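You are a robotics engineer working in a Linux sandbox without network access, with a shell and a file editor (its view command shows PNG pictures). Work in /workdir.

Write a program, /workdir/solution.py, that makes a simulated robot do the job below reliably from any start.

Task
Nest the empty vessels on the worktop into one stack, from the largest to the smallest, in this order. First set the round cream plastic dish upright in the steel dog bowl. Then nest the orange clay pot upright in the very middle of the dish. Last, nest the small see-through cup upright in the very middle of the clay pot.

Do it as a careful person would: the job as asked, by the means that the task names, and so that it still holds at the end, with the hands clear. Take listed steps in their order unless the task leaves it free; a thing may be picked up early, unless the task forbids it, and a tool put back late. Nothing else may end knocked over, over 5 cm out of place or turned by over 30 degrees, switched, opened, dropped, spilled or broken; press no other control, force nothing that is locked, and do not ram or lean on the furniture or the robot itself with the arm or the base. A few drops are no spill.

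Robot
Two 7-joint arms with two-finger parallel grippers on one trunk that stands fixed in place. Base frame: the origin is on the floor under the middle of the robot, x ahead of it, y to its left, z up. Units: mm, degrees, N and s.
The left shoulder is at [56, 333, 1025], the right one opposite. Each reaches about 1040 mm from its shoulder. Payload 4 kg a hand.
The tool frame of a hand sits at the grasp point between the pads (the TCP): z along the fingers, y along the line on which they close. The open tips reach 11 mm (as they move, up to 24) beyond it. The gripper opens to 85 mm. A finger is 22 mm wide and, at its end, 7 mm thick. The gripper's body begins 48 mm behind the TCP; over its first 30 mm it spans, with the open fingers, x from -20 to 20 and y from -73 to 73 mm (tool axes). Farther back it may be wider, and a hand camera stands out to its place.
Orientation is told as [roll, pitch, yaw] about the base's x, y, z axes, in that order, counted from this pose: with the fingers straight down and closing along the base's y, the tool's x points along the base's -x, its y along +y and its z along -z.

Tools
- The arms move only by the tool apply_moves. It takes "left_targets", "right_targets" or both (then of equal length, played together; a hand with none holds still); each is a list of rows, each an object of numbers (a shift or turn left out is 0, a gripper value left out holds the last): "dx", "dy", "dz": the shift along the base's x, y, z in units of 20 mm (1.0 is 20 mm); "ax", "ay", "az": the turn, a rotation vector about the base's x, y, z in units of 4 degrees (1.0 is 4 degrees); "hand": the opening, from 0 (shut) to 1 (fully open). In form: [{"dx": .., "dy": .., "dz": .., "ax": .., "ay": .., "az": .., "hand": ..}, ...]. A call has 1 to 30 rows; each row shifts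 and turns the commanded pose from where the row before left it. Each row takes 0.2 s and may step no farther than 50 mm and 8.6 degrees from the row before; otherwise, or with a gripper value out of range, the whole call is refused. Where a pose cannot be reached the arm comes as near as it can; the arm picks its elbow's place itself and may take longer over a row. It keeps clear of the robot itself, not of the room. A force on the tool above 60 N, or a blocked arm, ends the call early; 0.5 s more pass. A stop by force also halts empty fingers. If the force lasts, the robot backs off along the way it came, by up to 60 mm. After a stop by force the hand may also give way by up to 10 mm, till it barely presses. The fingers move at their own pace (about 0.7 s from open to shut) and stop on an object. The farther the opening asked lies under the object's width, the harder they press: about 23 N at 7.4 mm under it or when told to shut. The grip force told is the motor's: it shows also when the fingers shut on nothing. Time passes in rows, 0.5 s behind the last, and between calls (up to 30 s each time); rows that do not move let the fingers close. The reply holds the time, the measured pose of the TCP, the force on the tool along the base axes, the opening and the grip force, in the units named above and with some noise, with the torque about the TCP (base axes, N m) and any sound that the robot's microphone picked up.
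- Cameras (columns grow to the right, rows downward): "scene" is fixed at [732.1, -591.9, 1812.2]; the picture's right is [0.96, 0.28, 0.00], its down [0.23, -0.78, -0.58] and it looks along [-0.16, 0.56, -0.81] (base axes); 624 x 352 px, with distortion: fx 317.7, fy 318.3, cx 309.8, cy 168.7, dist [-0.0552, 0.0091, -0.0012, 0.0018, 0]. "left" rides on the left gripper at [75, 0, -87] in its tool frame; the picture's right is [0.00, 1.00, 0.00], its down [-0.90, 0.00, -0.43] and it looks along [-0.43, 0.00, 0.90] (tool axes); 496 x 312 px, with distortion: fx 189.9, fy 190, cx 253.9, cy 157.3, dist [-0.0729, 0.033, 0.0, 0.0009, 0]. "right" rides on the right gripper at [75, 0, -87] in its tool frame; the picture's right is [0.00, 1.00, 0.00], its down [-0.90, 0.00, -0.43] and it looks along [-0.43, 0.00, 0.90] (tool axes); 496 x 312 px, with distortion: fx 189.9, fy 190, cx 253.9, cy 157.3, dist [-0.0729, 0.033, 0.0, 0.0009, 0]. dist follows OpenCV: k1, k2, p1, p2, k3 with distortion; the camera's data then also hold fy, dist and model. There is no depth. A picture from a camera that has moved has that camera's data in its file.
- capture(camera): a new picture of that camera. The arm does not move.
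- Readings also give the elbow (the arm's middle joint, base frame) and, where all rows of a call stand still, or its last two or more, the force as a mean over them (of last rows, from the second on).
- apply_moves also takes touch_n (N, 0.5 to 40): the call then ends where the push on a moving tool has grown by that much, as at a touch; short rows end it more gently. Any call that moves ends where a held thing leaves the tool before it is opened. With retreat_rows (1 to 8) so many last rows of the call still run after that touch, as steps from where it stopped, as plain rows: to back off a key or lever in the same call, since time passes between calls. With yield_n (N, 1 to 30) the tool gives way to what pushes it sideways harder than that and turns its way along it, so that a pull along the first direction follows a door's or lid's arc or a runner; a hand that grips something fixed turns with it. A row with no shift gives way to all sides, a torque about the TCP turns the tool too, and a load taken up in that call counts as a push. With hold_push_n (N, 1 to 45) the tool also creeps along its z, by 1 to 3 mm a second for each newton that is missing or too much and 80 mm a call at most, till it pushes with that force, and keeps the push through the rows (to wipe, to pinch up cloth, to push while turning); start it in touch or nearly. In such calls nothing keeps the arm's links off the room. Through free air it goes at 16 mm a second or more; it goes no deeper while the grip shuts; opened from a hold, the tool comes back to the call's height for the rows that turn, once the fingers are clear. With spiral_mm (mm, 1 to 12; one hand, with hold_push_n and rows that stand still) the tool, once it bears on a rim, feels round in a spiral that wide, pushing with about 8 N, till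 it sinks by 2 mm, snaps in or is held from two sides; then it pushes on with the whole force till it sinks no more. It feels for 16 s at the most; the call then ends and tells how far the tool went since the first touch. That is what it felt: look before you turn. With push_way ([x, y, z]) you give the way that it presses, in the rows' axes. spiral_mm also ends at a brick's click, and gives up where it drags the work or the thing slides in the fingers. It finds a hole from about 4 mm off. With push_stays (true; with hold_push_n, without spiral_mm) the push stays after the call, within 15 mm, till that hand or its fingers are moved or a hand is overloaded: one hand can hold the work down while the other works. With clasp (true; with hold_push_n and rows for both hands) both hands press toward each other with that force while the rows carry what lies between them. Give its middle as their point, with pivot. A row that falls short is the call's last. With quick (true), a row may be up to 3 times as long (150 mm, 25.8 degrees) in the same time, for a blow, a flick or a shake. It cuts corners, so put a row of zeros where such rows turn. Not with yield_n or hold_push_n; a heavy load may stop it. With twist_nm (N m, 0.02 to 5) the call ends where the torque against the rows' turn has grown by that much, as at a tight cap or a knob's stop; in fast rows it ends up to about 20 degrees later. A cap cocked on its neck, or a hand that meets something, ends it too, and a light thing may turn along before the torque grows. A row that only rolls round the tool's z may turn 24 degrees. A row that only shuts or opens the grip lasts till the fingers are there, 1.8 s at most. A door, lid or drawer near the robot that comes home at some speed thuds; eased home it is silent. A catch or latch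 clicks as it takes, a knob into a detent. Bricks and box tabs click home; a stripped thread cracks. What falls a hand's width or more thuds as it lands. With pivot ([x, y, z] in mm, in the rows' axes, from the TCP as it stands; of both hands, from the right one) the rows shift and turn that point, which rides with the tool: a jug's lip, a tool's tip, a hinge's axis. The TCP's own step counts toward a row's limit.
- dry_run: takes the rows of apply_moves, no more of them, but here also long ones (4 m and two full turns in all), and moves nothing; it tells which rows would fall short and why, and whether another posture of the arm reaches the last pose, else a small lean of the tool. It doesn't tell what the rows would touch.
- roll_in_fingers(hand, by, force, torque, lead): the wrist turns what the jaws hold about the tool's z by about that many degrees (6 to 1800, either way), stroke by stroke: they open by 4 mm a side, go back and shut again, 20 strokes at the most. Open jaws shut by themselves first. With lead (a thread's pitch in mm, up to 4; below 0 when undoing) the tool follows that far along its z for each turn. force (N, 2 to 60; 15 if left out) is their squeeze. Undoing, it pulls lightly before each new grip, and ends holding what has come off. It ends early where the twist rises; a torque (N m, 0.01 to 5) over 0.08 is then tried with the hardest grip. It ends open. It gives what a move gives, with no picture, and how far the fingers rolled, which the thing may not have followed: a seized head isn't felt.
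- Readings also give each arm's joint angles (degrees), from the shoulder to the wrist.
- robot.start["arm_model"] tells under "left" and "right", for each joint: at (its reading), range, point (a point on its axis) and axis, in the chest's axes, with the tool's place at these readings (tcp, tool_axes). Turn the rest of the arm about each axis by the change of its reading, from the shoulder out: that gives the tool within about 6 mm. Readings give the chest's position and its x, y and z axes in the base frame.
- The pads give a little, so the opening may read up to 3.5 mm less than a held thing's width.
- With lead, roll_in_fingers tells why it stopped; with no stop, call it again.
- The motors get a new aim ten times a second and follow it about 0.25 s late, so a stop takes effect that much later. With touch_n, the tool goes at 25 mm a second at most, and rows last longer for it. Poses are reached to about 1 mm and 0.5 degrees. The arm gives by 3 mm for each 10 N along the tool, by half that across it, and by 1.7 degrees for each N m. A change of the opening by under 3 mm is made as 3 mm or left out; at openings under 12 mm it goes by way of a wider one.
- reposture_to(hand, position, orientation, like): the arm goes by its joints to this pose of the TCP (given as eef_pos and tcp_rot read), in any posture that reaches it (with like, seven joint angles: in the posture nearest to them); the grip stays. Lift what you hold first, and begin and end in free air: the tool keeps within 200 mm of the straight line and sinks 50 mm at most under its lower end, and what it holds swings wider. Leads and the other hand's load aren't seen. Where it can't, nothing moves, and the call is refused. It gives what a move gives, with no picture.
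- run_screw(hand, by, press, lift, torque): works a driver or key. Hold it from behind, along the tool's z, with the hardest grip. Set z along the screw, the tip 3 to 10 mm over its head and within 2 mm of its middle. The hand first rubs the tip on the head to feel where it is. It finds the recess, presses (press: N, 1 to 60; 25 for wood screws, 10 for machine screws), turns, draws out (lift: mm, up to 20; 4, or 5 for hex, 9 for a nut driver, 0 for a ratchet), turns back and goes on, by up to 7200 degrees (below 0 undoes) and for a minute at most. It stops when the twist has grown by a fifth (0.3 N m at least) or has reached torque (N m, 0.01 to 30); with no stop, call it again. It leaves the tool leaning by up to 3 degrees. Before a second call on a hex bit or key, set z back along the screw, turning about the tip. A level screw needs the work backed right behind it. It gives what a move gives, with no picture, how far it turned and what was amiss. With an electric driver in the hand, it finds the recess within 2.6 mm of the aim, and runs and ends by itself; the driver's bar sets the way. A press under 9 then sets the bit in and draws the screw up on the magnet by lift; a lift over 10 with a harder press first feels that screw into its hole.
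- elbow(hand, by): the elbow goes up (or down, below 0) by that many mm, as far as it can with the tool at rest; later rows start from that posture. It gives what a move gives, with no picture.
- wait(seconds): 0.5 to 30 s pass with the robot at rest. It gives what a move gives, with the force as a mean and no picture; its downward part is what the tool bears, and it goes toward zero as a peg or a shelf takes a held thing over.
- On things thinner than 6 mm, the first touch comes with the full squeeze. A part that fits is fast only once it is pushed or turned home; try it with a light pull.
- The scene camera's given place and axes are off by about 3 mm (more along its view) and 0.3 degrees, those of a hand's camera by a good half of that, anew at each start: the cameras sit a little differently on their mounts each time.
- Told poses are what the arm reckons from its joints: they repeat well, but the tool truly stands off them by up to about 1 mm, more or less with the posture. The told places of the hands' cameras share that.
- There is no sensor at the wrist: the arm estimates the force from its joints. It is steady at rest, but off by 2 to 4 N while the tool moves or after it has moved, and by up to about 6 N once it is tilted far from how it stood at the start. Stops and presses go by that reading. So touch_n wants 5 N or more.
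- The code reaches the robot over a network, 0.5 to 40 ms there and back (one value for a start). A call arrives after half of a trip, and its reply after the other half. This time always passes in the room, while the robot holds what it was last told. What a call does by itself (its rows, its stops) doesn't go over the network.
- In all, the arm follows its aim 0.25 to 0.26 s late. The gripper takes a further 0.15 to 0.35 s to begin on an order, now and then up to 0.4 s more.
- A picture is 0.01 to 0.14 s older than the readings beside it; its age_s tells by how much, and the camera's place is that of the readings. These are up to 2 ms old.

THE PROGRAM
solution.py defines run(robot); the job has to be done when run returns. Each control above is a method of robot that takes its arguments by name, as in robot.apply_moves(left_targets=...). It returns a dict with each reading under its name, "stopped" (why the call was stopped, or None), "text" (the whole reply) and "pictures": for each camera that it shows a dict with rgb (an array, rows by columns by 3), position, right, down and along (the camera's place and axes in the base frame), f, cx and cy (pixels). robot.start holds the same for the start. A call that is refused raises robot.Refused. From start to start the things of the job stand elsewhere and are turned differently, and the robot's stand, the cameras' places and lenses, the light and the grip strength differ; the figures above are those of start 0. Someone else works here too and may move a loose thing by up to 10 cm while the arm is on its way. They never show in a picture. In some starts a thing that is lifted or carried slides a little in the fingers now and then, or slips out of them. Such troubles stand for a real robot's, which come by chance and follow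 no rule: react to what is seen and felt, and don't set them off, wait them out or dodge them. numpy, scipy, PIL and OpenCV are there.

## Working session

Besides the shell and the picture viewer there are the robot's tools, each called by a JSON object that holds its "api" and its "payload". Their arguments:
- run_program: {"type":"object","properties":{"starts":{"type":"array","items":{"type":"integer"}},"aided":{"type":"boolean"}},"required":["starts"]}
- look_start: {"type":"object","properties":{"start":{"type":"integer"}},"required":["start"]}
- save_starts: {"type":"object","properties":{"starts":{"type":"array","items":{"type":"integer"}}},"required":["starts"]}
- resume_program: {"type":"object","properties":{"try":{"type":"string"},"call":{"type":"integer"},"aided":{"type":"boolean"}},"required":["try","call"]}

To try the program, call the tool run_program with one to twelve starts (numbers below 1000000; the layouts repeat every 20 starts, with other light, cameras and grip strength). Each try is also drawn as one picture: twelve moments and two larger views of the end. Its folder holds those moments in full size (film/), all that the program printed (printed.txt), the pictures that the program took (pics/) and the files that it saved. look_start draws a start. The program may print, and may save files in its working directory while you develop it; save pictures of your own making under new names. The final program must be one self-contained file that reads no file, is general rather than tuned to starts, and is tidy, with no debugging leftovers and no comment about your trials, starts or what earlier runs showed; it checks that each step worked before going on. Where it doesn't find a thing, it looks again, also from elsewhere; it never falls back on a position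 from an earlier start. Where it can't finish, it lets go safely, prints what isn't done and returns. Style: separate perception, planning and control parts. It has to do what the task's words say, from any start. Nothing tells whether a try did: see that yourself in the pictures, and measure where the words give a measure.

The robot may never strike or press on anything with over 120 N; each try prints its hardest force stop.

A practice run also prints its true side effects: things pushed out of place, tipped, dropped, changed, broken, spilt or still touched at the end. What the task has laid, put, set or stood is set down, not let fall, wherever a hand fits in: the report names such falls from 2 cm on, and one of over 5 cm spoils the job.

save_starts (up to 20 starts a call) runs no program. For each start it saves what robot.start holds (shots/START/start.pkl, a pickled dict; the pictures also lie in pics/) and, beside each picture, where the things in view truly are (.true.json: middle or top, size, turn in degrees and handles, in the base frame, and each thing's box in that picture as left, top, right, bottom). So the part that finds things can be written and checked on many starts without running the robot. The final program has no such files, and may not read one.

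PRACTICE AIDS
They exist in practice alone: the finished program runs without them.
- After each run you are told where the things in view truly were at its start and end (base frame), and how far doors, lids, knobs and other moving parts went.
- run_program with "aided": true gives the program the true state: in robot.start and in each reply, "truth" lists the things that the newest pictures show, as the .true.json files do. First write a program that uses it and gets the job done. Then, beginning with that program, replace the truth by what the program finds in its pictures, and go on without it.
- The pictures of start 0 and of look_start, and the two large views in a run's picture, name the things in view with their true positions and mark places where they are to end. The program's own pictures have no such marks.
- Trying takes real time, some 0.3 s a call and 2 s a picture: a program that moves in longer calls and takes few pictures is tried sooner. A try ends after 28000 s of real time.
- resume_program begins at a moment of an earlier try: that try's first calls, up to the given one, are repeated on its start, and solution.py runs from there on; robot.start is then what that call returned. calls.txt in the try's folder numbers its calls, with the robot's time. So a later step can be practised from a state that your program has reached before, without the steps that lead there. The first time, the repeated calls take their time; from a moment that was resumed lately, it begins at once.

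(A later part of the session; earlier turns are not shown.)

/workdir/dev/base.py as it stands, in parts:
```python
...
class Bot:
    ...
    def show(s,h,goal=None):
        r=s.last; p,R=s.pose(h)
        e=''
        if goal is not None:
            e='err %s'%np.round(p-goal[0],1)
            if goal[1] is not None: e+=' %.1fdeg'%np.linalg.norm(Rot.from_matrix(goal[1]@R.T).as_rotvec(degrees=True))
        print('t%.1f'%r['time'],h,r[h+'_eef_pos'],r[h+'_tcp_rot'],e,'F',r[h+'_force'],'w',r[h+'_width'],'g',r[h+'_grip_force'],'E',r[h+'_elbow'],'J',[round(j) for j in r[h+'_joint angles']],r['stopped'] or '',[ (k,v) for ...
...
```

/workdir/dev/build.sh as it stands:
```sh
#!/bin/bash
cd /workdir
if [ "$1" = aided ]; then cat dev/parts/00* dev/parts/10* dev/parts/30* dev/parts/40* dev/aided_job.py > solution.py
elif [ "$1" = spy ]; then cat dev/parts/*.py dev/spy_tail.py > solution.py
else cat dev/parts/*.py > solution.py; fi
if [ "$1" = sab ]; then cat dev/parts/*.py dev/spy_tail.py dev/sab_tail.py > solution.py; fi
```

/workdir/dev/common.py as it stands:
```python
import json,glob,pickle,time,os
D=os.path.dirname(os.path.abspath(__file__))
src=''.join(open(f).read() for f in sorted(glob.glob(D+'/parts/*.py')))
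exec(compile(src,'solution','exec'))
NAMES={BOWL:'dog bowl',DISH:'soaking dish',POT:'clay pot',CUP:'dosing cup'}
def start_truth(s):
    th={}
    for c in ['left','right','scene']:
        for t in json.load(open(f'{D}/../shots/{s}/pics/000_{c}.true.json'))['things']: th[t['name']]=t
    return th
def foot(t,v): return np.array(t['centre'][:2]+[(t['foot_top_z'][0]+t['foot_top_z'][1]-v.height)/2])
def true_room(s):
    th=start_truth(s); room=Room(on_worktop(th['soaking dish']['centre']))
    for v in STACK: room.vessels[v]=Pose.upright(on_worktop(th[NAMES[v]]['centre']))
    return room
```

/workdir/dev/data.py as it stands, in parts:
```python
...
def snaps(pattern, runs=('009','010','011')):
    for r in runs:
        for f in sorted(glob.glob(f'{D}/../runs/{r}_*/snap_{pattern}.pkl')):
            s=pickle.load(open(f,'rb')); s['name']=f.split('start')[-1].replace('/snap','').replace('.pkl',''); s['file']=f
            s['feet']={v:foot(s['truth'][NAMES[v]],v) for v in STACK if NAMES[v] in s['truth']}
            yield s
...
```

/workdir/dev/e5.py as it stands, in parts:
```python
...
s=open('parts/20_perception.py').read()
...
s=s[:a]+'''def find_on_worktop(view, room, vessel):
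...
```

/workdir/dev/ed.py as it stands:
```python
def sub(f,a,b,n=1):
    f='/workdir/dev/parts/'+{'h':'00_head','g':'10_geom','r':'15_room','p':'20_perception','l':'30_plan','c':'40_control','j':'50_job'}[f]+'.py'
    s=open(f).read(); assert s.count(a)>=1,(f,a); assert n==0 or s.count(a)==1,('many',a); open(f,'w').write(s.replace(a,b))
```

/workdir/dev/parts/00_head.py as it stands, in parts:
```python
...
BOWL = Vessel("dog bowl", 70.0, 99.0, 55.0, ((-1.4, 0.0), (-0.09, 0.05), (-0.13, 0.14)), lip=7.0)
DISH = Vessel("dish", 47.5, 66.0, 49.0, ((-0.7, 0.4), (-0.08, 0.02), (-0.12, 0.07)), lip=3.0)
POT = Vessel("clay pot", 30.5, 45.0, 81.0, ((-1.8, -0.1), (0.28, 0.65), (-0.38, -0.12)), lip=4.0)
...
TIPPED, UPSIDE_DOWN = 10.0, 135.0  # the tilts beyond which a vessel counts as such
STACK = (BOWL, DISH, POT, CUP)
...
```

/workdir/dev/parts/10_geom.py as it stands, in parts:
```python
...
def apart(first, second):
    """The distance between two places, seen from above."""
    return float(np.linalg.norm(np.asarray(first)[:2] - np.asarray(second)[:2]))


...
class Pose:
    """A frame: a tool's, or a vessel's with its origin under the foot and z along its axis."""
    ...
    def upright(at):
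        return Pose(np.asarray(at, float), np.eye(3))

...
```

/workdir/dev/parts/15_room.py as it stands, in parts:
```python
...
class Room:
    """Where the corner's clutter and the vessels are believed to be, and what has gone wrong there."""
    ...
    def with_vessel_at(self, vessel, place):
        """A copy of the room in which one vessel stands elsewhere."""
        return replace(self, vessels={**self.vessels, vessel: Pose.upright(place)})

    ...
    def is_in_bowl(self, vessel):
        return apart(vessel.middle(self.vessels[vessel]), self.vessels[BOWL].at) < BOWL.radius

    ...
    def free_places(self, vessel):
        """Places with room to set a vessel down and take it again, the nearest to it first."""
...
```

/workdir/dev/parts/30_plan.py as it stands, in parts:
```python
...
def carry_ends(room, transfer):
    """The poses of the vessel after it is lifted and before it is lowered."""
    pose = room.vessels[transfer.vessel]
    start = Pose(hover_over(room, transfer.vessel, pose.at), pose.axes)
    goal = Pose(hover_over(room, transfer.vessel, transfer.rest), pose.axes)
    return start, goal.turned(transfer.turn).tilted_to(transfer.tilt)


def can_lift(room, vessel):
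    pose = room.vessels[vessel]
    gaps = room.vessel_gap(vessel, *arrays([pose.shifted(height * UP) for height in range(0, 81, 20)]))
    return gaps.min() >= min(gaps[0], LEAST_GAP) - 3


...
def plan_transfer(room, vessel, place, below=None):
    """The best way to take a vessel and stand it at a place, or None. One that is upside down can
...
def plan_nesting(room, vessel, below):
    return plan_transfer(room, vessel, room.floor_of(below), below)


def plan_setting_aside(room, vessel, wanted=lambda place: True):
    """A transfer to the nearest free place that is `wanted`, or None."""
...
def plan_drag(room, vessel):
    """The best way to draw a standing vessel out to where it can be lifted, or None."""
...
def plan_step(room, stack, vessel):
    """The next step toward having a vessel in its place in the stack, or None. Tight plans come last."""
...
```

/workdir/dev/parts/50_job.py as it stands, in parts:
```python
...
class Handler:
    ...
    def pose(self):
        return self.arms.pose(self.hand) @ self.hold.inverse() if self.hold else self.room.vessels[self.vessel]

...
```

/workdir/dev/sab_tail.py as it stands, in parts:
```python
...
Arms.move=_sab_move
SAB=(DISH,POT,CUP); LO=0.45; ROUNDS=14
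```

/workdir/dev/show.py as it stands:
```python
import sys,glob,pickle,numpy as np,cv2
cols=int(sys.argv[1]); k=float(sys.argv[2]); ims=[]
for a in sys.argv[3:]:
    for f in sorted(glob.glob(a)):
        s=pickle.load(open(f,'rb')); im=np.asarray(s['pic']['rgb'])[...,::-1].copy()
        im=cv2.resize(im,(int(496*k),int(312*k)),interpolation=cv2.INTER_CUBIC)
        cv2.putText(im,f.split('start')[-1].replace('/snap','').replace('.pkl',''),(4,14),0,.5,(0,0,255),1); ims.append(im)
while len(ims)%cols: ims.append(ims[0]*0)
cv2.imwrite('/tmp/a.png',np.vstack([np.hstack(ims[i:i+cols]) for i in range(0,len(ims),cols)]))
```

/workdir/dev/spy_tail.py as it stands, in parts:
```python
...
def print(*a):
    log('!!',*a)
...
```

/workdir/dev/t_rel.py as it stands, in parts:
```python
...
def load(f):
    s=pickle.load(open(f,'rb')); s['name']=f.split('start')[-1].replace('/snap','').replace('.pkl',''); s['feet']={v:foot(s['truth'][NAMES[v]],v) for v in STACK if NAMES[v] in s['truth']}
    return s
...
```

```bash
cd /workdir/dev; cat > e6.py <<'EOF'
from ed import sub
sub('r','''    def with_vessel_at(self, vessel, place):
        """A copy of the room in which one vessel stands elsewhere."""
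        return replace(self, vessels={**self.vessels, vessel: Pose.upright(place)})
''','''    def with_vessel_at(self, vessel, pose):
        """A copy of the room in which one vessel is elsewhere."""
        return replace(self, vessels={**self.vessels, vessel: pose})
''')
sub('r','''    def free_places(self, vessel):
        """Places with room to set a vessel down and take it again, the nearest to it first."""
''','''    def free_places(self, vessel, near):
        """Places with room to set a vessel down and take it again, the nearest to a point first."""
''')
sub('r','apart(place, self.vessels[vessel].at))\n','apart(place, near))\n')
sub('j','self.room.free_places(self.vessel)[:30]','self.room.free_places(self.vessel, self.pose.at)[:30]')
sub('l','''def plan_transfer(room, vessel, place, below=None):
    """The best way to take a vessel and stand it at a place, or None. One that is upside down can
    only be laid on its side."""
''','''def plan_transfer(room, vessel, place, below=None, tilt=0.0):
    """The best way to take a vessel and set it down at a place with this tilt, or None."""
''')
sub('l','''    tilt = vessel.lying_tilt if pose.tilt > UPSIDE_DOWN else 0.0
''','')
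sub('l','''    if can_lift(room, vessel):
        for place in islice(filter(wanted, room.free_places(vessel)[::2]), 12):
            transfer = plan_transfer(room, vessel, place)
            if transfer:
                return transfer
    return None
''','''    places = room.free_places(vessel, room.vessels[vessel].at)[::2] if can_lift(room, vessel) else []
    for place in islice(filter(wanted, places), 12):
        transfer = plan_transfer(room, vessel, place)
        if transfer:
            return transfer
    return None


def plan_laying(room, vessel):
    """A transfer that lays a fallen vessel on its side where it can be stood up from, or None."""
    places = room.free_places(vessel, BETWEEN_HANDS)[:36:3] if vessel.is_slim and can_lift(room, vessel) else []
    for place in places:
        transfer = plan_transfer(room, vessel, place, tilt=vessel.lying_tilt)
        if transfer:
            laid = Pose(transfer.rest, carry_ends(room, transfer)[1].axes)
            if plan_transfer(room.with_vessel_at(vessel, laid), vessel, place):
                return transfer
    return None
''')
sub('l','''OFF_MIDDLE =''','''BETWEEN_HANDS = (560.0, 0.0)  # a place that both hands reach with ease
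OFF_MIDDLE =''')
sub('l','''        return elsewhere and plan_nesting(room.with_vessel_at(vessel, place), vessel, below)

    step = standing and can_lift(room, vessel) and plan_nesting(room, vessel, below)
    step = step or plan_setting_aside(room, vessel, handy)
    return step or (standing and not room.is_in_bowl(vessel) and plan_drag(room, vessel))
''','''        return elsewhere and plan_nesting(room.with_vessel_at(vessel, Pose.upright(place)), vessel, below)

    if not standing:
        return plan_setting_aside(room, vessel, handy) or plan_laying(room, vessel)
    step = can_lift(room, vessel) and plan_nesting(room, vessel, below)
    return step or plan_setting_aside(room, vessel, handy) or (not room.is_in_bowl(vessel) and plan_drag(room, vessel))
''')
EOF
python3 e6.py; time python3 tright.py 3:lie 2:down 3:down | cut -c1-900;  python3 - <<'EOF'
from t_astray import *
f=sorted(glob.glob('../runs/018_start57/snap_*survey*'))[-1]; s=load(f)
room=Room(s['room'][0],{v:Pose(*s['room'][1][v.name]) for v in STACK}); st=plan_step(room,[BOWL,DISH],POT); print(st and (st.vessel.name,st.hand,st.tilt,st.rest,st.turn))
EOF
./build.sh spy
```

```text
3:lie [0 cupr85:45>36 ok 3s] [1 NONE liftFalse d131 clut85 0s] [2 cupr85:24>60 ok 0s] [3 cupl85:24>60 ok 1s] [4 cupr85:25>72 ok 1s] [5 cupr85:31>60 ok 1s] [6 cupl85:45>36 ok 1s] [7 cupr85:33>48 ok 1s] [8 cupr13:59>24 ok 1s] [9 cupr85:24>60 ok 1s] [10 cupr85:19>19 cupr85:15>72 ok 6s] [11 cupl85:31>60 ok 1s] [12 cupr13:69>18 ok 0s] [13 cupr85:36>72 ok 0s] [14 cupr85:34>48 ok 0s] [15 cupr85:34>48 ok 0s] [16 cupl85:57>24 ok 1s] [17 cupl85:39>39 cupr85:33>48 ok 6s] [18 cupr85:33>48 ok 1s] [19 cupr13:54>30 ok 1s]
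2:down [0 potr85:60>41 potr26:75>24 ok 10s] [1 potr85:48>54 potr26:91>24 ok 11s] [2 potr85:60>41 potr26:88>24 ok 11s] [3 potl85:60>40 potl85:16>72 ok 10s] [4 potr85:60>40 potr85:8>72 ok 10s] [5 potl85:60>50 potl85:11>72 ok 10s] [6 potr85:48>52 potl26:71>12 ok 10s] [7 potl85:60>48 potl85:12>72 ok 10s] [8 potl85:48>52 potl85:27>72 ok 11s] [9 potl85:48>52 potl85:9>72 ok 10s] [10 potr85:60>49 potr26:88>12 ok 9s] [11 potl85:60>47 potl85:15>72 ok 11s] [12 potl85:48>55 potl26:84>12 ok 13s] [13 potr85:60>41 potr85:9>72 ok 13s] [14 potr85:48>52 potr85:20>72 ok 13s] [15 potr85:48>52 potl85:10>72 ok 12s] [16 potl85:48>52 potl85:17>72 ok 14s] [17 potl85:60>52 cupl13:6>6 potl85:8>72 ok 13s] [18 potl85:60>48 cupl13:0>0 potr85:16>72 ok 13s] [19 potr85:48>60 potr26:80>0 ok 13s]
3:down [0 cupr85:60>39 cupr85:23>60 ok 22s] [1 cupr85:48>55 cupr85:23>60 ok 37s] [2 cupl85:48>51 cupl85:57>24 ok 15s] [3 cupl85:48>51 cupl85:9>72 ok 17s] [4 cupr85:48>52 cupl85:45>36 ok 14s] [5 cupr85:48>53 cupl85:33>48 ok 14s] [6 cupr85:48>51 cupr85:23>60 ok 14s] [7 cupl85:48>51 cupl85:21>60 ok 15s] [8 cupr85:72>28 cupr85:34>48 ok 14s] [9 cupl85:48>51 cupl85:21>60 ok 14s] [10 cupl85:60>46 cupl85:57>24 ok 14s] [11 NONE liftTrue d132 clut85 76s] [12 cupr85:48>53 cupl85:15>72 ok 40s] [13 cupr85:60>48 cupl85:33>48 ok 16s] [14 cupr85:48>52 cupr85:11>72 ok 15s] [15 cupl85:60>42 cupl85:45>36 ok 16s] [16 cupl85:60>39 cupr85:33>48 ok 15s] [17 cupr85:60>39 cupl85:33>48 ok 16s] [18 cupl85:60>47 cupl85:25>60 ok 15s] [19 cupl85:72>30 cupl85:33>48 ok 13s]
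('clay pot', 'left', np.float64(79.85084820103174), array([584.        ,  -2.        , 940.02274751]), array([-8.37175031e-15, -4.11756330e-14,  1.42805324e-16]))
real	5m45.736s
user	9m54.288s
sys	0m46.131s
```

```bash
cd /workdir/dev; python3 - <<'EOF'
from ed import sub
sub('l',"        return plan_setting_aside(room, vessel, handy) or plan_laying(room, vessel)","        return (pose.tilt < UPSIDE_DOWN and plan_setting_aside(room, vessel, handy)) or plan_laying(room, vessel)")
s=open('spy_tail.py').read()
if 'ROUNDS=' not in s: open('spy_tail.py','a').write('ROUNDS=14\n')
EOF
./build.sh spy
```

```text
(no output)
```

{"api": "resume_program", "payload": {"try": "017_start57", "call": 123, "aided": true}}

```text
start 57: the program ran to its end; ended at 487 s after 136 calls; force stops 0; side effects: none; picture: runs/019_start57/film.png
truly, at the start (base frame, mm): soaking dish middle [745.0, 225.0, 934.0], turned -90.0 degrees; dog bowl middle [673.0, -217.0, 937.0], turned 116.0 degrees; clay pot middle [459.0, 196.0, 950.0], turned 84.0 degrees; dosing cup middle [521.0, 51.0, 939.0], turned -171.0 degrees; iron plug middle [624.0, 251.0, 925.0], turned -140.0 degrees; washer programme dial middle [355.0, -156.0, 809.0], turned to 0.0 degrees (shut 0.0, open 315.0); washer delay key middle [353.0, -50.0, 790.0], slid to -0.0 (shut 0.0, open 2.0); washer extra rinse key middle [353.0, -2.0, 790.0], slid to -0.0 (shut 0.0, open 2.0); iron cord middle [707.0, 276.0, 991.0]; soap drawer middle [432.0, 207.0, 790.0], slid to 0.0 (shut 0.0, open 190.0); washer spin key middle [353.0, 41.0, 790.0], slid to -0.0 (shut 0.0, open 2.0); washer start key middle [354.0, -246.0, 796.0], slid to -0.0 (shut 0.0, open 2.0); washer temperature key middle [353.0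, 76.0, 790.0], slid to -0.0 (shut 0.0, open 2.0)
truly, at the end (base frame, mm): soaking dish middle [672.0, -218.0, 938.0], turned -53.0 degrees; dog bowl middle [672.0, -219.0, 937.0], turned 115.0 degrees; clay pot middle [672.0, -219.0, 958.0], turned 37.0 degrees; dosing cup middle [673.0, -219.0, 951.0], turned -174.0 degrees
truly, parts that move: washer programme dial turns from 0 (shut) to 315 (open) degrees: 0 at the start, 0 to 0 on the way, 0 at the end; washer delay key slides from 0 (shut) to 2 (open) mm: -0 at the start, -0 to -0 on the way, -0 at the end; washer extra rinse key slides from 0 (shut) to 2 (open) mm: -0 at the start, -0 to -0 on the way, -0 at the end; soap drawer slides from 0 (shut) to 190 (open) mm: 0 at the start, 0 to 0 on the way, 0 at the end; washer spin key slides from 0 (shut) to 2 (open) mm: -0 at the start, -0 to -0 on the way, -0 at the end; washer start key slides from 0 (shut) to 2 (open) mm: -0 at the start, -0 to -0 on the way, -0 at the end; washer temperature key slides from 0 (shut) to 2 (open) mm: -0 at the start, -0 to -0 on the way, -0 at the end; washer spur switch turns from -10 (shut) to 10 (open) degrees: 10 at the start, 10 to 10 on the way, 10 at the end
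```

```bash
cd /workdir/dev; python3 summ.py 019 | cut -c1-200; grep -v "snap\|find_\|survey\|come_over\|track \|dog bowl" ../runs/019_start57/log.txt | cut -c1-135 | head -70
```

```text
57 END 487.0 Pal Par Pr Cr | held 0.5 0.47 nest 0.01|0.66 cal 0.52 0.61
      * soaking dish [672, -218, 938] tilt 0 [914.0, 963.0]
      * clay pot [785, -82, 947] tilt 80 [882.0, 1012.0]
      * dosing cup [521, 51, 939] tilt 0 [910.0, 968.0]
  t253.9 look_closely appl r [ 690  -80 1102] F [-1.5, -0.3, -1.3] w 84.8  
== MOVE clay pot left lean 31 turn [-0. -0.  0.] open 85.0 [745. -74. 940.] -> [524. -92. 940.] None
  t276.9 reach_in appl l [ 735  -51 1029] F [-0.5, 0.3, -1.2] w 85.2  
  t278.2 reach_in appl l [755 -66 990] F [-0.9, 1.6, -1.3] w 85.2  
  t280.9 reach_in appl l [774 -80 950] F [-1.3, 0.2, -0.1] w 85.2  
  t283.4 grip appl l [774 -80 950] F [-1.1, -0.1, -0.6] w 74.0  
       track_held clay pot 0.50 [745.4 -75.6 940. ] tilt 80 d 0.2
  t284.8 lift appl l [773 -80 973] F [-0.1, -0.2, -2.5] w 74.0  
      * clay pot [785, -82, 970] tilt 80 [905.0, 1035.0]
       track_held clay pot 0.51 [745.1 -75.8 963. ] tilt 80 d 0.3
  t289.0 carry appl l [552 -96 974] F [-1.9, 0.3, -3.7] w 74.0  
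      * clay pot [564, -100, 971] tilt 80 [906.0, 1036.0]
  t291.3 sink appl l [553 -96 951] F [-0.9, -1.1, 1.1] w 74.0  
      * clay pot [565, -100, 947] tilt 80 [882.0, 1012.0]
  t292.6  appl l [552 -96 949] F [-1.5, -0.1, -0.8] w 84.8  
  t293.7 back_out appl l [ 515  -70 1026] F [-1.5, 0.4, -1.5] w 84.8  
  t315.1 look_closely appl l [ 534  -48 1118] F [-0.8, 1.1, -0.2] w 84.8  
== MOVE clay pot right lean 8 turn [-27. -75. -12.] open 85.0 [526. -92. 940.] -> [524. -92. 910.] None
  t326.5 reach_in appl r [ 570 -102 1041] F [0.5, -0.5, -1.5] w 84.8  
  t327.7 reach_in appl r [562 -99 996] F [-1.4, 1.2, -1.0] w 84.8  
  t330.4 reach_in appl r [557 -98 952] F [-0.6, -1.0, -1.0] w 84.8  
  t332.6 grip appl r [557 -99 952] F [-1.2, 0.7, -0.9] w 71.5  
       track_held clay pot 0.60 [524.6 -93.6 940. ] tilt 80 d 2.6
  t334.3 lift appl r [557 -98 975] F [0.5, -1.4, -3.7] w 71.5  
      * clay pot [565, -100, 970] tilt 80 [906.0, 1035.0]
       track_held clay pot 0.55 [524.  -92.6 963.8] tilt 80 d 0.8
  t338.6 carry appl r [519 -90 969] F [1.3, 0.3, -2.2] w 71.5  
      * clay pot [525, -92, 976] tilt 2 [933.0, 1018.0]
  t340.9 sink appl r [520 -89 944] F [1.8, 1.0, 1.4] w 71.5  
      * clay pot [525, -92, 951] tilt 2 [909.0, 994.0]
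  t343.0  appl r [520 -89 944] F [1.9, 0.4, -1.0] w 84.8  
      * clay pot [525, -91, 950] tilt 0 [910.0, 991.0]
  t344.5 back_out appl r [442 -50 971] F [1.7, -0.1, -2.5] w 84.8  
  t372.0 look_closely appl l [ 466  -92 1122] F [-0.6, 1.1, 0.5] w 84.8  
== MOVE clay pot right lean 0 turn [0. 0. 0.] open 26.0 [524. -92. 910.] -> [ 670. -217.  918.] dish
  t385.3 reach_in appl r [ 438 -125 1140] F [1.4, -0.1, 0.8] w 26.5  
  t386.4 reach_in appl r [ 483 -101 1089] F [1.2, -0.5, 0.0] w 26.5  
  t387.4 reach_in appl r [ 483  -99 1045] F [1.2, -1.6, -2.2] w 26.5  
  t389.9 reach_in appl r [484 -98 999] F [0.1, 0.4, 0.8] w 26.5  
  t391.4 grip appl r [ 484  -98 1000] F [0.5, -1.3, 1.8] w 4.8  
      * clay pot [524, -94, 950] tilt 0 [910.0, 991.0]
       track_held clay pot 0.66 [523.7 -92.8 910. ] tilt 0 d 3.2
  t392.8 lift appl r [ 485  -98 1023] F [-0.8, -0.4, -2.3] w 4.8  
      * clay pot [525, -95, 974] tilt 0 [933.0, 1015.0]
       track_held clay pot 0.66 [523.8 -93.  933.4] tilt 0 d 0.3
  t397.2 carry appl r [ 632 -223 1074] F [-0.3, 0.1, -4.1] w 4.8  
      * clay pot [672, -220, 1025] tilt 0 [985.0, 1066.0]
       track_held clay pot 0.67 [ 671.  -217.9  985.1] tilt 0 d 0.3
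  t398.4 line_up appl r [ 632 -222 1074] F [-0.3, 1.1, -2.1] w 4.8  
      * clay pot [672, -218, 1025] tilt 0 [984.0, 1066.0]
  t400.8 lower_into appl r [ 632 -222 1028] F [-0.4, -1.2, -1.7] w 4.8  
      * clay pot [672, -219, 979] tilt 0 [938.0, 1020.0]
       track_held clay pot 0.63 [ 671.3 -217.   938.8] tilt 0 d 0.1
  t402.0 lower_into appl r [ 632 -222 1028] F [0.7, 0.1, -2.5] w 4.8  
  t404.1 sink appl r [ 632 -222 1007] F [1.4, 1.4, -0.5] w 4.8  
      * clay pot [673, -219, 958] tilt 0 [918.0, 999.0]
  t405.3 lower_into appl r [ 632 -223 1006] F [1.2, 0.0, 0.2] w 14.0  
  t407.4 back_out appl r [ 632 -222 1096] F [1.4, -1.9, -0.1] w 14.0  
  t431.9 look_closely appl l [ 463   49 1111] F [-1.1, 0.9, -0.4] w 84.8  
== MOVE cup right lean 6 turn [0. 0. 0.] open 13.0 [521.  51. 910.] -> [ 671. -218.  922.] clay pot
  t442.7 reach_in appl r [ 413  -37 1140] F [-0.2, -0.6, -1.3] w 13.2  
  t444.2 reach_in appl r [ 509   49 1065] F [-0.7, 0.4, -0.3] w 13.2  
  t445.3 reach_in appl r [ 513   48 1020] F [1.4, 0.7, -1.0] w 13.2  
  t447.7 reach_in appl r [517  51 975] F [0.4, -0.4, -2.1] w 13.2  
  t449.6 grip appl r [517  51 976] F [-0.2, 0.5, -0.3] w 38.8  
      * dosing cup [519, 51, 940] tilt 2 [909.0, 970.0]
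       track_held cup 0.47 [518.3  51.2 910. ] tilt 0 d 1.2
```

{"api": "run_program", "payload": {"starts": [60,61,62,63,64,65,66,55], "aided": true}}

```text
start 60: the program ran to its end; ended at 404 s after 214 calls; force stops 0; side effects: none; picture: runs/020_start60/film.png
truly, at the start (base frame, mm): soaking dish middle [795.0, 275.0, 934.0], turned -90.0 degrees; dog bowl middle [654.0, -279.0, 937.0], turned 101.0 degrees; clay pot middle [501.0, 206.0, 950.0], turned 62.0 degrees; dosing cup middle [619.0, 22.0, 939.0], turned -47.0 degrees; washer programme dial middle [405.0, -106.0, 809.0], turned to 0.0 degrees (shut 0.0, open 315.0); washer start key middle [404.0, -196.0, 796.0], slid to -0.0 (shut 0.0, open 2.0); washer delay key middle [403.0, 0.0, 790.0], slid to -0.0 (shut 0.0, open 2.0); washer extra rinse key middle [403.0, 48.0, 790.0], slid to -0.0 (shut 0.0, open 2.0); washer spin key middle [403.0, 91.0, 790.0], slid to -0.0 (shut 0.0, open 2.0); washer temperature key middle [403.0, 126.0, 790.0], slid to -0.0 (shut 0.0, open 2.0)
truly, at the end (base frame, mm): soaking dish middle [656.0, -279.0, 938.0], turned -113.0 degrees; dog bowl middle [654.0, -279.0, 937.0], turned 101.0 degrees; clay pot middle [656.0, -281.0, 958.0], turned 64.0 degrees; dosing cup middle [655.0, -281.0, 951.0], turned -44.0 degrees
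truly, parts that move: washer programme dial turns from 0 (shut) to 315 (open) degrees: 0 at the start, 0 to 0 on the way, 0 at the end; washer start key slides from 0 (shut) to 2 (open) mm: -0 at the start, -0 to -0 on the way, -0 at the end; washer delay key slides from 0 (shut) to 2 (open) mm: -0 at the start, -0 to -0 on the way, -0 at the end; washer extra rinse key slides from 0 (shut) to 2 (open) mm: -0 at the start, -0 to -0 on the way, -0 at the end; washer spin key slides from 0 (shut) to 2 (open) mm: -0 at the start, -0 to -0 on the way, -0 at the end; washer temperature key slides from 0 (shut) to 2 (open) mm: -0 at the start, -0 to -0 on the way, -0 at the end; black iron heat dial turns from 0 (shut) to 240 (open) degrees: 0 at the start, 0 to 0 on the way, 0 at the end; soap drawer slides from 0 (shut) to 190 (open) mm: 0 at the start, 0 to 0 on the way, 0 at the end

start 61: the program ran to its end; ended at 340 s after 184 calls; force stops 0; side effects: none; picture: runs/020_start61/film.png
truly, at the start (base frame, mm): soaking dish middle [695.0, 225.0, 934.0], turned -90.0 degrees; dog bowl middle [415.0, -250.0, 937.0], turned -57.0 degrees; clay pot middle [353.0, 55.0, 950.0], turned 37.0 degrees; dosing cup middle [661.0, -206.0, 939.0], turned -176.0 degrees; washer programme dial middle [305.0, -156.0, 809.0], turned to 0.0 degrees (shut 0.0, open 315.0); iron plug middle [574.0, 251.0, 925.0], turned -140.0 degrees; washer start key middle [304.0, -246.0, 796.0], slid to -0.0 (shut 0.0, open 2.0); iron cord middle [657.0, 276.0, 991.0]; washer delay key middle [303.0, -50.0, 790.0], slid to -0.0 (shut 0.0, open 2.0); washer extra rinse key middle [303.0, -2.0, 790.0], slid to -0.0 (shut 0.0, open 2.0); soap drawer middle [382.0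, 207.0, 790.0], slid to 0.0 (shut 0.0, open 190.0); washer temperature key middle [303.0, 76.0, 790.0], slid to -0.0 (shut 0.0, open 2.0); washer spin key middle [303.0, 41.0, 790.0], slid to -0.0 (shut 0.0, open 2.0)
truly, at the end (base frame, mm): soaking dish middle [415.0, -253.0, 938.0], turned -86.0 degrees; dog bowl middle [415.0, -250.0, 937.0], turned -57.0 degrees; clay pot middle [415.0, -253.0, 958.0], turned 36.0 degrees; dosing cup middle [416.0, -253.0, 951.0], turned -177.0 degrees; iron cord middle [657.0, 276.0, 991.0]; iron plug middle [574.0, 251.0, 925.0], turned -140.0 degrees
truly, parts that move: washer programme dial turns from 0 (shut) to 315 (open) degrees: 0 at the start, 0 to 0 on the way, 0 at the end; washer start key slides from 0 (shut) to 2 (open) mm: -0 at the start, -0 to -0 on the way, -0 at the end; washer delay key slides from 0 (shut) to 2 (open) mm: -0 at the start, -0 to -0 on the way, -0 at the end; washer extra rinse key slides from 0 (shut) to 2 (open) mm: -0 at the start, -0 to -0 on the way, -0 at the end; soap drawer slides from 0 (shut) to 190 (open) mm: 0 at the start, 0 to 0 on the way, 0 at the end; washer temperature key slides from 0 (shut) to 2 (open) mm: -0 at the start, -0 to -0 on the way, -0 at the end; washer spin key slides from 0 (shut) to 2 (open) mm: -0 at the start, -0 to -0 on the way, -0 at the end; black iron heat dial turns from 0 (shut) to 240 (open) degrees: 0 at the start, 0 to 0 on the way, 0 at the end

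start 62: the program ran to its end; ended at 322 s after 164 calls; force stops 0; side effects: none; picture: runs/020_start62/film.png
truly, at the start (base frame, mm): soaking dish middle [795.0, 275.0, 934.0], turned -90.0 degrees; dog bowl middle [497.0, -232.0, 937.0], turned -100.0 degrees; clay pot middle [506.0, 159.0, 950.0], turned 168.0 degrees; dosing cup middle [700.0, 54.0, 939.0], turned 87.0 degrees; washer programme dial middle [405.0, -106.0, 809.0], turned to 0.0 degrees (shut 0.0, open 315.0); iron plug middle [674.0, 301.0, 925.0], turned -140.0 degrees; washer start key middle [404.0, -196.0, 796.0], slid to -0.0 (shut 0.0, open 2.0); soap drawer middle [482.0, 257.0, 790.0], slid to 0.0 (shut 0.0, open 190.0); washer delay key middle [403.0, 0.0, 790.0], slid to -0.0 (shut 0.0, open 2.0); washer temperature key middle [403.0, 126.0, 790.0], slid to -0.0 (shut 0.0, open 2.0); washer spin key middle [403.0, 91.0, 790.0], slid to -0.0 (shut 0.0, open 2.0); washer extra rinse key middle [403.0, 48.0, 790.0], slid to -0.0 (shut 0.0, open 2.0); iron cord middle [757.0, 326.0, 991.0]
truly, at the end (base frame, mm): soaking dish middle [495.0, -231.0, 938.0], turned -90.0 degrees; dog bowl middle [497.0, -232.0, 937.0], turned -100.0 degrees; clay pot middle [494.0, -232.0, 958.0], turned 157.0 degrees; dosing cup middle [494.0, -232.0, 951.0], turned 96.0 degrees
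truly, parts that move: washer programme dial turns from 0 (shut) to 315 (open) degrees: 0 at the start, 0 to 0 on the way, 0 at the end; washer start key slides from 0 (shut) to 2 (open) mm: -0 at the start, -0 to -0 on the way, -0 at the end; soap drawer slides from 0 (shut) to 190 (open) mm: 0 at the start, 0 to 0 on the way, 0 at the end; washer delay key slides from 0 (shut) to 2 (open) mm: -0 at the start, -0 to -0 on the way, -0 at the end; washer temperature key slides from 0 (shut) to 2 (open) mm: -0 at the start, -0 to -0 on the way, -0 at the end; washer spin key slides from 0 (shut) to 2 (open) mm: -0 at the start, -0 to -0 on the way, -0 at the end; washer extra rinse key slides from 0 (shut) to 2 (open) mm: -0 at the start, -0 to -0 on the way, -0 at the end; black iron heat dial turns from 0 (shut) to 240 (open) degrees: 0 at the start, 0 to 0 on the way, 0 at the end

start 63: the program ran to its end; ended at 272 s after 154 calls; force stops 0; side effects: none; picture: runs/020_start63/film.png
truly, at the start (base frame, mm): soaking dish middle [795.0, 275.0, 934.0], turned -90.0 degrees; dog bowl middle [511.0, -113.0, 937.0], turned -109.0 degrees; clay pot middle [467.0, 216.0, 950.0], turned -61.0 degrees; dosing cup middle [773.0, 19.0, 939.0], turned 114.0 degrees; washer programme dial middle [405.0, -106.0, 809.0], turned to 0.0 degrees (shut 0.0, open 315.0); washer delay key middle [403.0, 0.0, 790.0], slid to -0.0 (shut 0.0, open 2.0); washer extra rinse key middle [403.0, 48.0, 790.0], slid to -0.0 (shut 0.0, open 2.0); washer start key middle [404.0, -196.0, 796.0], slid to -0.0 (shut 0.0, open 2.0); soap drawer middle [482.0, 257.0, 790.0], slid to 0.0 (shut 0.0, open 190.0); iron plug middle [674.0, 301.0, 925.0], turned -140.0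 degrees; washer spin key middle [403.0, 91.0, 790.0], slid to -0.0 (shut 0.0, open 2.0); washer temperature key middle [403.0, 126.0, 790.0], slid to -0.0 (shut 0.0, open 2.0); iron cord middle [757.0, 326.0, 991.0]
truly, at the end (base frame, mm): soaking dish middle [512.0, -114.0, 938.0], turned -96.0 degrees; dog bowl middle [511.0, -113.0, 937.0], turned -109.0 degrees; clay pot middle [509.0, -115.0, 958.0], turned -59.0 degrees; dosing cup middle [509.0, -115.0, 951.0], turned 124.0 degrees
truly, parts that move: washer programme dial turns from 0 (shut) to 315 (open) degrees: 0 at the start, 0 to 0 on the way, 0 at the end; washer delay key slides from 0 (shut) to 2 (open) mm: -0 at the start, -0 to -0 on the way, -0 at the end; washer extra rinse key slides from 0 (shut) to 2 (open) mm: -0 at the start, -0 to -0 on the way, -0 at the end; washer start key slides from 0 (shut) to 2 (open) mm: -0 at the start, -0 to -0 on the way, -0 at the end; soap drawer slides from 0 (shut) to 190 (open) mm: 0 at the start, 0 to 0 on the way, 0 at the end; washer spin key slides from 0 (shut) to 2 (open) mm: -0 at the start, -0 to -0 on the way, -0 at the end; washer temperature key slides from 0 (shut) to 2 (open) mm: -0 at the start, -0 to -0 on the way, -0 at the end; black iron heat dial turns from 0 (shut) to 240 (open) degrees: 0 at the start, 0 to 0 on the way, 0 at the end

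start 64: the program ran to its end; ended at 346 s after 184 calls; force stops 0; side effects: none; picture: runs/020_start64/film.png
truly, at the start (base frame, mm): soaking dish middle [695.0, 275.0, 934.0], turned -90.0 degrees; dog bowl middle [506.0, -251.0, 937.0], turned -60.0 degrees; clay pot middle [558.0, 134.0, 950.0], turned 98.0 degrees; dosing cup middle [680.0, 55.0, 939.0], turned 1.0 degrees; washer programme dial middle [305.0, -106.0, 809.0], turned to 0.0 degrees (shut 0.0, open 315.0); iron plug middle [574.0, 301.0, 925.0], turned -140.0 degrees; washer start key middle [304.0, -196.0, 796.0], slid to -0.0 (shut 0.0, open 2.0); washer delay key middle [303.0, 0.0, 790.0], slid to -0.0 (shut 0.0, open 2.0); washer extra rinse key middle [303.0, 48.0, 790.0], slid to -0.0 (shut 0.0, open 2.0); iron cord middle [657.0, 326.0, 991.0]; washer temperature key middle [303.0, 126.0, 790.0], slid to -0.0 (shut 0.0, open 2.0); washer spin key middle [303.0, 91.0, 790.0], slid to -0.0 (shut 0.0, open 2.0); soap drawer middle [382.0, 257.0, 790.0], slid to 0.0 (shut 0.0, open 190.0)
truly, at the end (base frame, mm): soaking dish middle [505.0, -252.0, 938.0], turned -93.0 degrees; dog bowl middle [506.0, -251.0, 937.0], turned -60.0 degrees; clay pot middle [506.0, -253.0, 958.0], turned 91.0 degrees; dosing cup middle [506.0, -254.0, 951.0], turned -11.0 degrees; iron cord middle [657.0, 326.0, 991.0]; iron plug middle [574.0, 301.0, 925.0], turned -140.0 degrees
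truly, parts that move: washer programme dial turns from 0 (shut) to 315 (open) degrees: 0 at the start, 0 to 0 on the way, 0 at the end; washer start key slides from 0 (shut) to 2 (open) mm: -0 at the start, -0 to -0 on the way, -0 at the end; washer delay key slides from 0 (shut) to 2 (open) mm: -0 at the start, -0 to -0 on the way, -0 at the end; washer extra rinse key slides from 0 (shut) to 2 (open) mm: -0 at the start, -0 to -0 on the way, -0 at the end; washer temperature key slides from 0 (shut) to 2 (open) mm: -0 at the start, -0 to -0 on the way, -0 at the end; washer spin key slides from 0 (shut) to 2 (open) mm: -0 at the start, -0 to -0 on the way, -0 at the end; soap drawer slides from 0 (shut) to 190 (open) mm: 0 at the start, 0 to 0 on the way, 0 at the end; black iron heat dial turns from 0 (shut) to 240 (open) degrees: 0 at the start, 0 to 0 on the way, 0 at the end

start 65: the program ran to its end; ended at 319 s after 183 calls; force stops 0; side effects: none; picture: runs/020_start65/film.png
truly, at the start (base frame, mm): soaking dish middle [795.0, 225.0, 934.0], turned -90.0 degrees; dog bowl middle [646.0, -315.0, 937.0], turned 144.0 degrees; clay pot middle [616.0, 19.0, 950.0], turned 13.0 degrees; dosing cup middle [670.0, -94.0, 939.0], turned 152.0 degrees; washer programme dial middle [405.0, -156.0, 809.0], turned to 0.0 degrees (shut 0.0, open 315.0); washer delay key middle [403.0, -50.0, 790.0], slid to -0.0 (shut 0.0, open 2.0); washer start key middle [404.0, -246.0, 796.0], slid to -0.0 (shut 0.0, open 2.0); washer extra rinse key middle [403.0, -2.0, 790.0], slid to -0.0 (shut 0.0, open 2.0); washer spin key middle [403.0, 41.0, 790.0], slid to -0.0 (shut 0.0, open 2.0); washer temperature key middle [403.0, 76.0, 790.0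], slid to -0.0 (shut 0.0, open 2.0); soap drawer middle [482.0, 207.0, 790.0], slid to 0.0 (shut 0.0, open 190.0)
truly, at the end (base frame, mm): soaking dish middle [638.0, -321.0, 938.0], turned -88.0 degrees; dog bowl middle [643.0, -319.0, 937.0], turned 144.0 degrees; clay pot middle [639.0, -320.0, 958.0], turned 8.0 degrees; dosing cup middle [639.0, -321.0, 951.0], turned 133.0 degrees
truly, parts that move: washer programme dial turns from 0 (shut) to 315 (open) degrees: 0 at the start, 0 to 0 on the way, 0 at the end; washer delay key slides from 0 (shut) to 2 (open) mm: -0 at the start, -0 to -0 on the way, -0 at the end; washer start key slides from 0 (shut) to 2 (open) mm: -0 at the start, -0 to -0 on the way, -0 at the end; washer extra rinse key slides from 0 (shut) to 2 (open) mm: -0 at the start, -0 to -0 on the way, -0 at the end; washer spin key slides from 0 (shut) to 2 (open) mm: -0 at the start, -0 to -0 on the way, -0 at the end; washer temperature key slides from 0 (shut) to 2 (open) mm: -0 at the start, -0 to -0 on the way, -0 at the end; soap drawer slides from 0 (shut) to 190 (open) mm: 0 at the start, 0 to 0 on the way, 0 at the end; black iron heat dial turns from 0 (shut) to 240 (open) degrees: 0 at the start, 0 to 0 on the way, 0 at the end

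start 66: the program ran to its end; ended at 322 s after 180 calls; force stops 0; side effects: none; picture: runs/020_start66/film.png
truly, at the start (base frame, mm): soaking dish middle [745.0, 275.0, 934.0], turned -90.0 degrees; dog bowl middle [533.0, -252.0, 937.0], turned 8.0 degrees; clay pot middle [629.0, 75.0, 950.0], turned -168.0 degrees; dosing cup middle [707.0, -136.0, 939.0], turned -164.0 degrees; washer programme dial middle [355.0, -106.0, 809.0], turned to 0.0 degrees (shut 0.0, open 315.0); washer temperature key middle [353.0, 126.0, 790.0], slid to -0.0 (shut 0.0, open 2.0); washer spin key middle [353.0, 91.0, 790.0], slid to -0.0 (shut 0.0, open 2.0); washer start key middle [354.0, -196.0, 796.0], slid to -0.0 (shut 0.0, open 2.0); iron plug middle [624.0, 301.0, 925.0], turned -140.0 degrees; washer delay key middle [353.0, 0.0, 790.0], slid to -0.0 (shut 0.0, open 2.0); washer extra rinse key middle [353.0, 48.0, 790.0], slid to -0.0 (shut 0.0, open 2.0); soap drawer middle [432.0, 257.0, 790.0], slid to 0.0 (shut 0.0, open 190.0)
truly, at the end (base frame, mm): soaking dish middle [534.0, -253.0, 938.0], turned -85.0 degrees; dog bowl middle [533.0, -252.0, 937.0], turned 8.0 degrees; clay pot middle [535.0, -254.0, 958.0], turned -162.0 degrees; dosing cup middle [535.0, -254.0, 951.0], turned -160.0 degrees
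truly, parts that move: washer programme dial turns from 0 (shut) to 315 (open) degrees: 0 at the start, 0 to 0 on the way, 0 at the end; washer temperature key slides from 0 (shut) to 2 (open) mm: -0 at the start, -0 to -0 on the way, -0 at the end; washer spin key slides from 0 (shut) to 2 (open) mm: -0 at the start, -0 to -0 on the way, -0 at the end; washer start key slides from 0 (shut) to 2 (open) mm: -0 at the start, -0 to -0 on the way, -0 at the end; washer delay key slides from 0 (shut) to 2 (open) mm: -0 at the start, -0 to -0 on the way, -0 at the end; washer extra rinse key slides from 0 (shut) to 2 (open) mm: -0 at the start, -0 to -0 on the way, -0 at the end; soap drawer slides from 0 (shut) to 190 (open) mm: 0 at the start, 0 to 0 on the way, 0 at the end; black iron heat dial turns from 0 (shut) to 240 (open) degrees: 0 at the start, 0 to 0 on the way, 0 at the end

start 55: the program ran to its end; ended at 429 s after 228 calls; force stops 0; side effects: none; picture: runs/020_start55/film.png
truly, at the start (base frame, mm): soaking dish middle [695.0, 225.0, 934.0], turned -90.0 degrees; dog bowl middle [536.0, -227.0, 937.0], turned -41.0 degrees; clay pot middle [500.0, 84.0, 950.0], turned 112.0 degrees; dosing cup middle [677.0, 15.0, 939.0], turned -161.0 degrees; washer programme dial middle [305.0, -156.0, 809.0], turned to 0.0 degrees (shut 0.0, open 315.0); iron plug middle [574.0, 251.0, 925.0], turned -140.0 degrees; washer delay key middle [303.0, -50.0, 790.0], slid to -0.0 (shut 0.0, open 2.0); washer start key middle [304.0, -246.0, 796.0], slid to -0.0 (shut 0.0, open 2.0); iron cord middle [657.0, 276.0, 991.0]; washer extra rinse key middle [303.0, -2.0, 790.0], slid to -0.0 (shut 0.0, open 2.0); washer spin key middle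 [303.0, 41.0, 790.0], slid to -0.0 (shut 0.0, open 2.0); soap drawer middle [382.0, 207.0, 790.0], slid to 0.0 (shut 0.0, open 190.0); washer temperature key middle [303.0, 76.0, 790.0], slid to -0.0 (shut 0.0, open 2.0)
truly, at the end (base frame, mm): soaking dish middle [535.0, -228.0, 938.0], turned -91.0 degrees; dog bowl middle [536.0, -227.0, 937.0], turned -41.0 degrees; clay pot middle [535.0, -228.0, 958.0], turned 122.0 degrees; dosing cup middle [535.0, -228.0, 951.0], turned -168.0 degrees; iron cord middle [657.0, 276.0, 991.0]
truly, parts that move: washer programme dial turns from 0 (shut) to 315 (open) degrees: 0 at the start, 0 to 0 on the way, 0 at the end; washer delay key slides from 0 (shut) to 2 (open) mm: -0 at the start, -0 to -0 on the way, -0 at the end; washer start key slides from 0 (shut) to 2 (open) mm: -0 at the start, -0 to -0 on the way, -0 at the end; washer extra rinse key slides from 0 (shut) to 2 (open) mm: -0 at the start, -0 to -0 on the way, -0 at the end; washer spin key slides from 0 (shut) to 2 (open) mm: -0 at the start, -0 to -0 on the way, -0 at the end; soap drawer slides from 0 (shut) to 190 (open) mm: 0 at the start, 0 to 0 on the way, 0 at the end; washer temperature key slides from 0 (shut) to 2 (open) mm: -0 at the start, -0 to -0 on the way, -0 at the end; black iron heat dial turns from 0 (shut) to 240 (open) degrees: 0 at the start, 0 to 0 on the way, 0 at the end
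```

```bash
cd /workdir/dev
python3 summ.py 020 | cut -c1-200
```

```text
55 END 429.5 dr dl Dr Pr ! Pr Cr | held 0.47 0.12 0.53 nest 0.19|0.61 cal 0.59 0.49
       1 the right hand did not arrive: stopped in row 8 (right hand): the held thing left the tool; the commanded pose i
60 END 403.8 dl Dr ! Dr ! Dr Pr+ Cr | held 0.23 0.54 0.46 nest 0.20|0.72 cal 0.5 0.62
       1 the right hand did not arrive: stopped in row 13 (right hand): the held thing left the tool; the commanded pose 
       1 the right hand did not arrive: stopped in row 3 (right hand): the held thing left the tool; the commanded pose i
61 END 340.0 dr Dl ! Dl ! Dl Pr Cr | held 0.17 0.67 0.29 nest 0.21|0.69 cal 0.62 0.62
       1 the left hand did not arrive: stopped in row 9 (left hand): the held thing left the tool; the commanded pose is 
       1 the dish or something near it has been moved.
62 END 321.7 dl Dl Pr ! Pl Cr | held 0.52 0.72 0.58 nest 0.19|0.70 cal 0.57 0.53
       1 the clay pot or something near it has been moved.
63 END 272.1 dl Dl Pl ! Pl Cl | held 0.55 0.62 0.63 nest 0.23|0.70 cal 0.69 0.0
       1 the clay pot is not at the fingers.
64 END 346.0 dr Dal Dl Pr++ Cr | held 0.49 0.63 0.52 nest 0.18|0.64 cal 0.65 0.53
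65 END 319.2 dr Dr Pr+++ Cr ! Cr | held 0.36 0.61 0.53 nest 0.20|0.67 cal 0.57 0.66
       1 the cup or something near it has been moved.
66 END 322.2 dr Dl ! Dl Pr+ Cr | held 0.48 0.59 0.56 nest 0.21|0.62 cal 0.6 0.54
       1 there is no free way for the dish.
```

```bash
cd /workdir/runs; for s in 55 60 61; do echo "--- $s"; grep -v "snap\|find_\|track " 020_start$s/log.txt | grep -B3 -A7 "carry.*held thing\|lift.*held thing\|lower_into.*held thing\|line_up.*held thing" | cut -c1-120; done
```

```text
--- 55
  t258.2 lift appl r [ 458   83 1023] F [0.6, -1.2, -0.1] w 3.6  
      * clay pot [496, 84, 964] tilt 3 [921.0, 1007.0]
       track_held clay pot 0.43 [492.4  82.3 933.2] tilt 0 d 4.0
  t260.6 carry appl r [ 468    4 1025] F [1.3, 0.7, 0.9] w 0.0 stopped in row 8 (right hand): the held thing left the to
      * clay pot [489, 53, 950] tilt 0 [910.0, 991.0]
       track_held clay pot 0.12 [497.8  -3.2 935.4] tilt 1 d 9.5
  t262.2 put_down_safely appl r [ 468    4 1025] F [0.9, 0.8, 0.6] w 14.0  
  t263.3 back_out appl r [ 468    4 1115] F [0.2, -1.2, 0.8] w 14.0  
!! Looking again: the right hand did not arrive: stopped in row 8 (right hand): the held thing left the tool; the comman
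  t264.6 survey appl r [ 394  -57 1140] F [0.7, -0.2, -0.3] w 14.0  
  t269.8 survey repo r [ 219 -631 1170] F [1.8, -1.1, 0.5] w 14.0  
--- 60
  t112.3 lift appl r [676 124 990] F [-1.4, 0.9, -1.5] w 2.9  
      * soaking dish [729, 162, 959] tilt 1 [932.0, 986.0]
       track_held dish 0.49 [730.5 161.7 933.5] tilt 0 d 0.4
  t115.9 carry appl r [693 -56 991] F [-0.4, 0.4, -1.5] w 0.0 stopped in row 13 (right hand): the held thing left the to
      * soaking dish [743, 33, 934] tilt 0 [910.0, 959.0]
       track_held dish 0.30 [720.1  -1.7 933.8] tilt 0 d 31.4
  t117.3 lift appl r [ 693  -56 1015] F [-1.9, 1.4, -1.0] w 0.0  
       track_held dish 0.26 [726.4  -1.8 958.2] tilt 0 d 6.4
  t119.7 carry appl r [725 -65 990] F [-1.3, 1.0, -1.1] w 0.0  
  t122.0 sink appl r [726 -65 965] F [-1.0, 2.3, -1.3] w 0.0  
  t123.4 put_down_safely appl r [726 -65 965] F [-0.8, 1.8, -1.1] w 14.1  
--
  t164.6 grip appl r [698 -18 967] F [-1.1, 1.1, -0.2] w 4.8  
      * soaking dish [738, 35, 936] tilt 2 [909.0, 963.0]
       track_held dish 0.51 [737.4  34.2 910. ] tilt 0 d 5.4
  t166.4 lift appl r [697 -18 991] F [0.0, 2.3, -0.3] w 0.0 stopped in row 3 (right hand): the held thing left the tool;
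      * soaking dish [739, 36, 934] tilt 0 [910.0, 959.0]
       track_held dish 0.31 [728.3  30.5 933.7] tilt 0 d 9.0
  t168.0 lift appl r [ 697  -18 1015] F [-0.3, 1.1, -2.3] w 0.0  
       track_held dish 0.23 [723.1  31.  957.9] tilt 0 d 5.0
  t170.6 carry appl r [733 -30 991] F [-1.3, 0.2, -2.0] w 0.0  
  t172.9 sink appl r [733 -30 965] F [-0.6, 1.0, -0.4] w 0.0  
      * soaking dish [739, 39, 951] tilt 31 [890.0, 1012.0]
--- 61
  t97.4 lift appl l [582 128 991] F [-0.3, 0.9, -1.0] w 5.7  
      * soaking dish [645, 111, 943] tilt 8 [908.0, 977.0]
       track_held dish 0.22 [639.4 107.8 934.2] tilt 0 d 8.3
  t99.9 carry appl l [530  45 991] F [-0.5, 2.1, 1.6] w 0.0 stopped in row 9 (left hand): the held thing left the tool; 
      * soaking dish [618, 67, 934] tilt 0 [910.0, 959.0]
       track_held dish 0.17 [576.4  47.4 934.2] tilt 0 d 25.0
  t101.5 put_down_safely appl l [529  45 991] F [-0.1, 1.8, 2.6] w 14.1  
  t102.6 back_out appl l [ 499   50 1076] F [-1.7, 1.5, 2.9] w 14.1  
!! Looking again: the left hand did not arrive: stopped in row 9 (left hand): the held thing left the tool; the commande
  t103.8 survey appl l [ 499   51 1140] F [0.8, 0.3, 0.2] w 14.1  
  t107.6 survey repo l [ 337  369 1280] F [1.1, 0.5, -0.3] w 14.1  
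```

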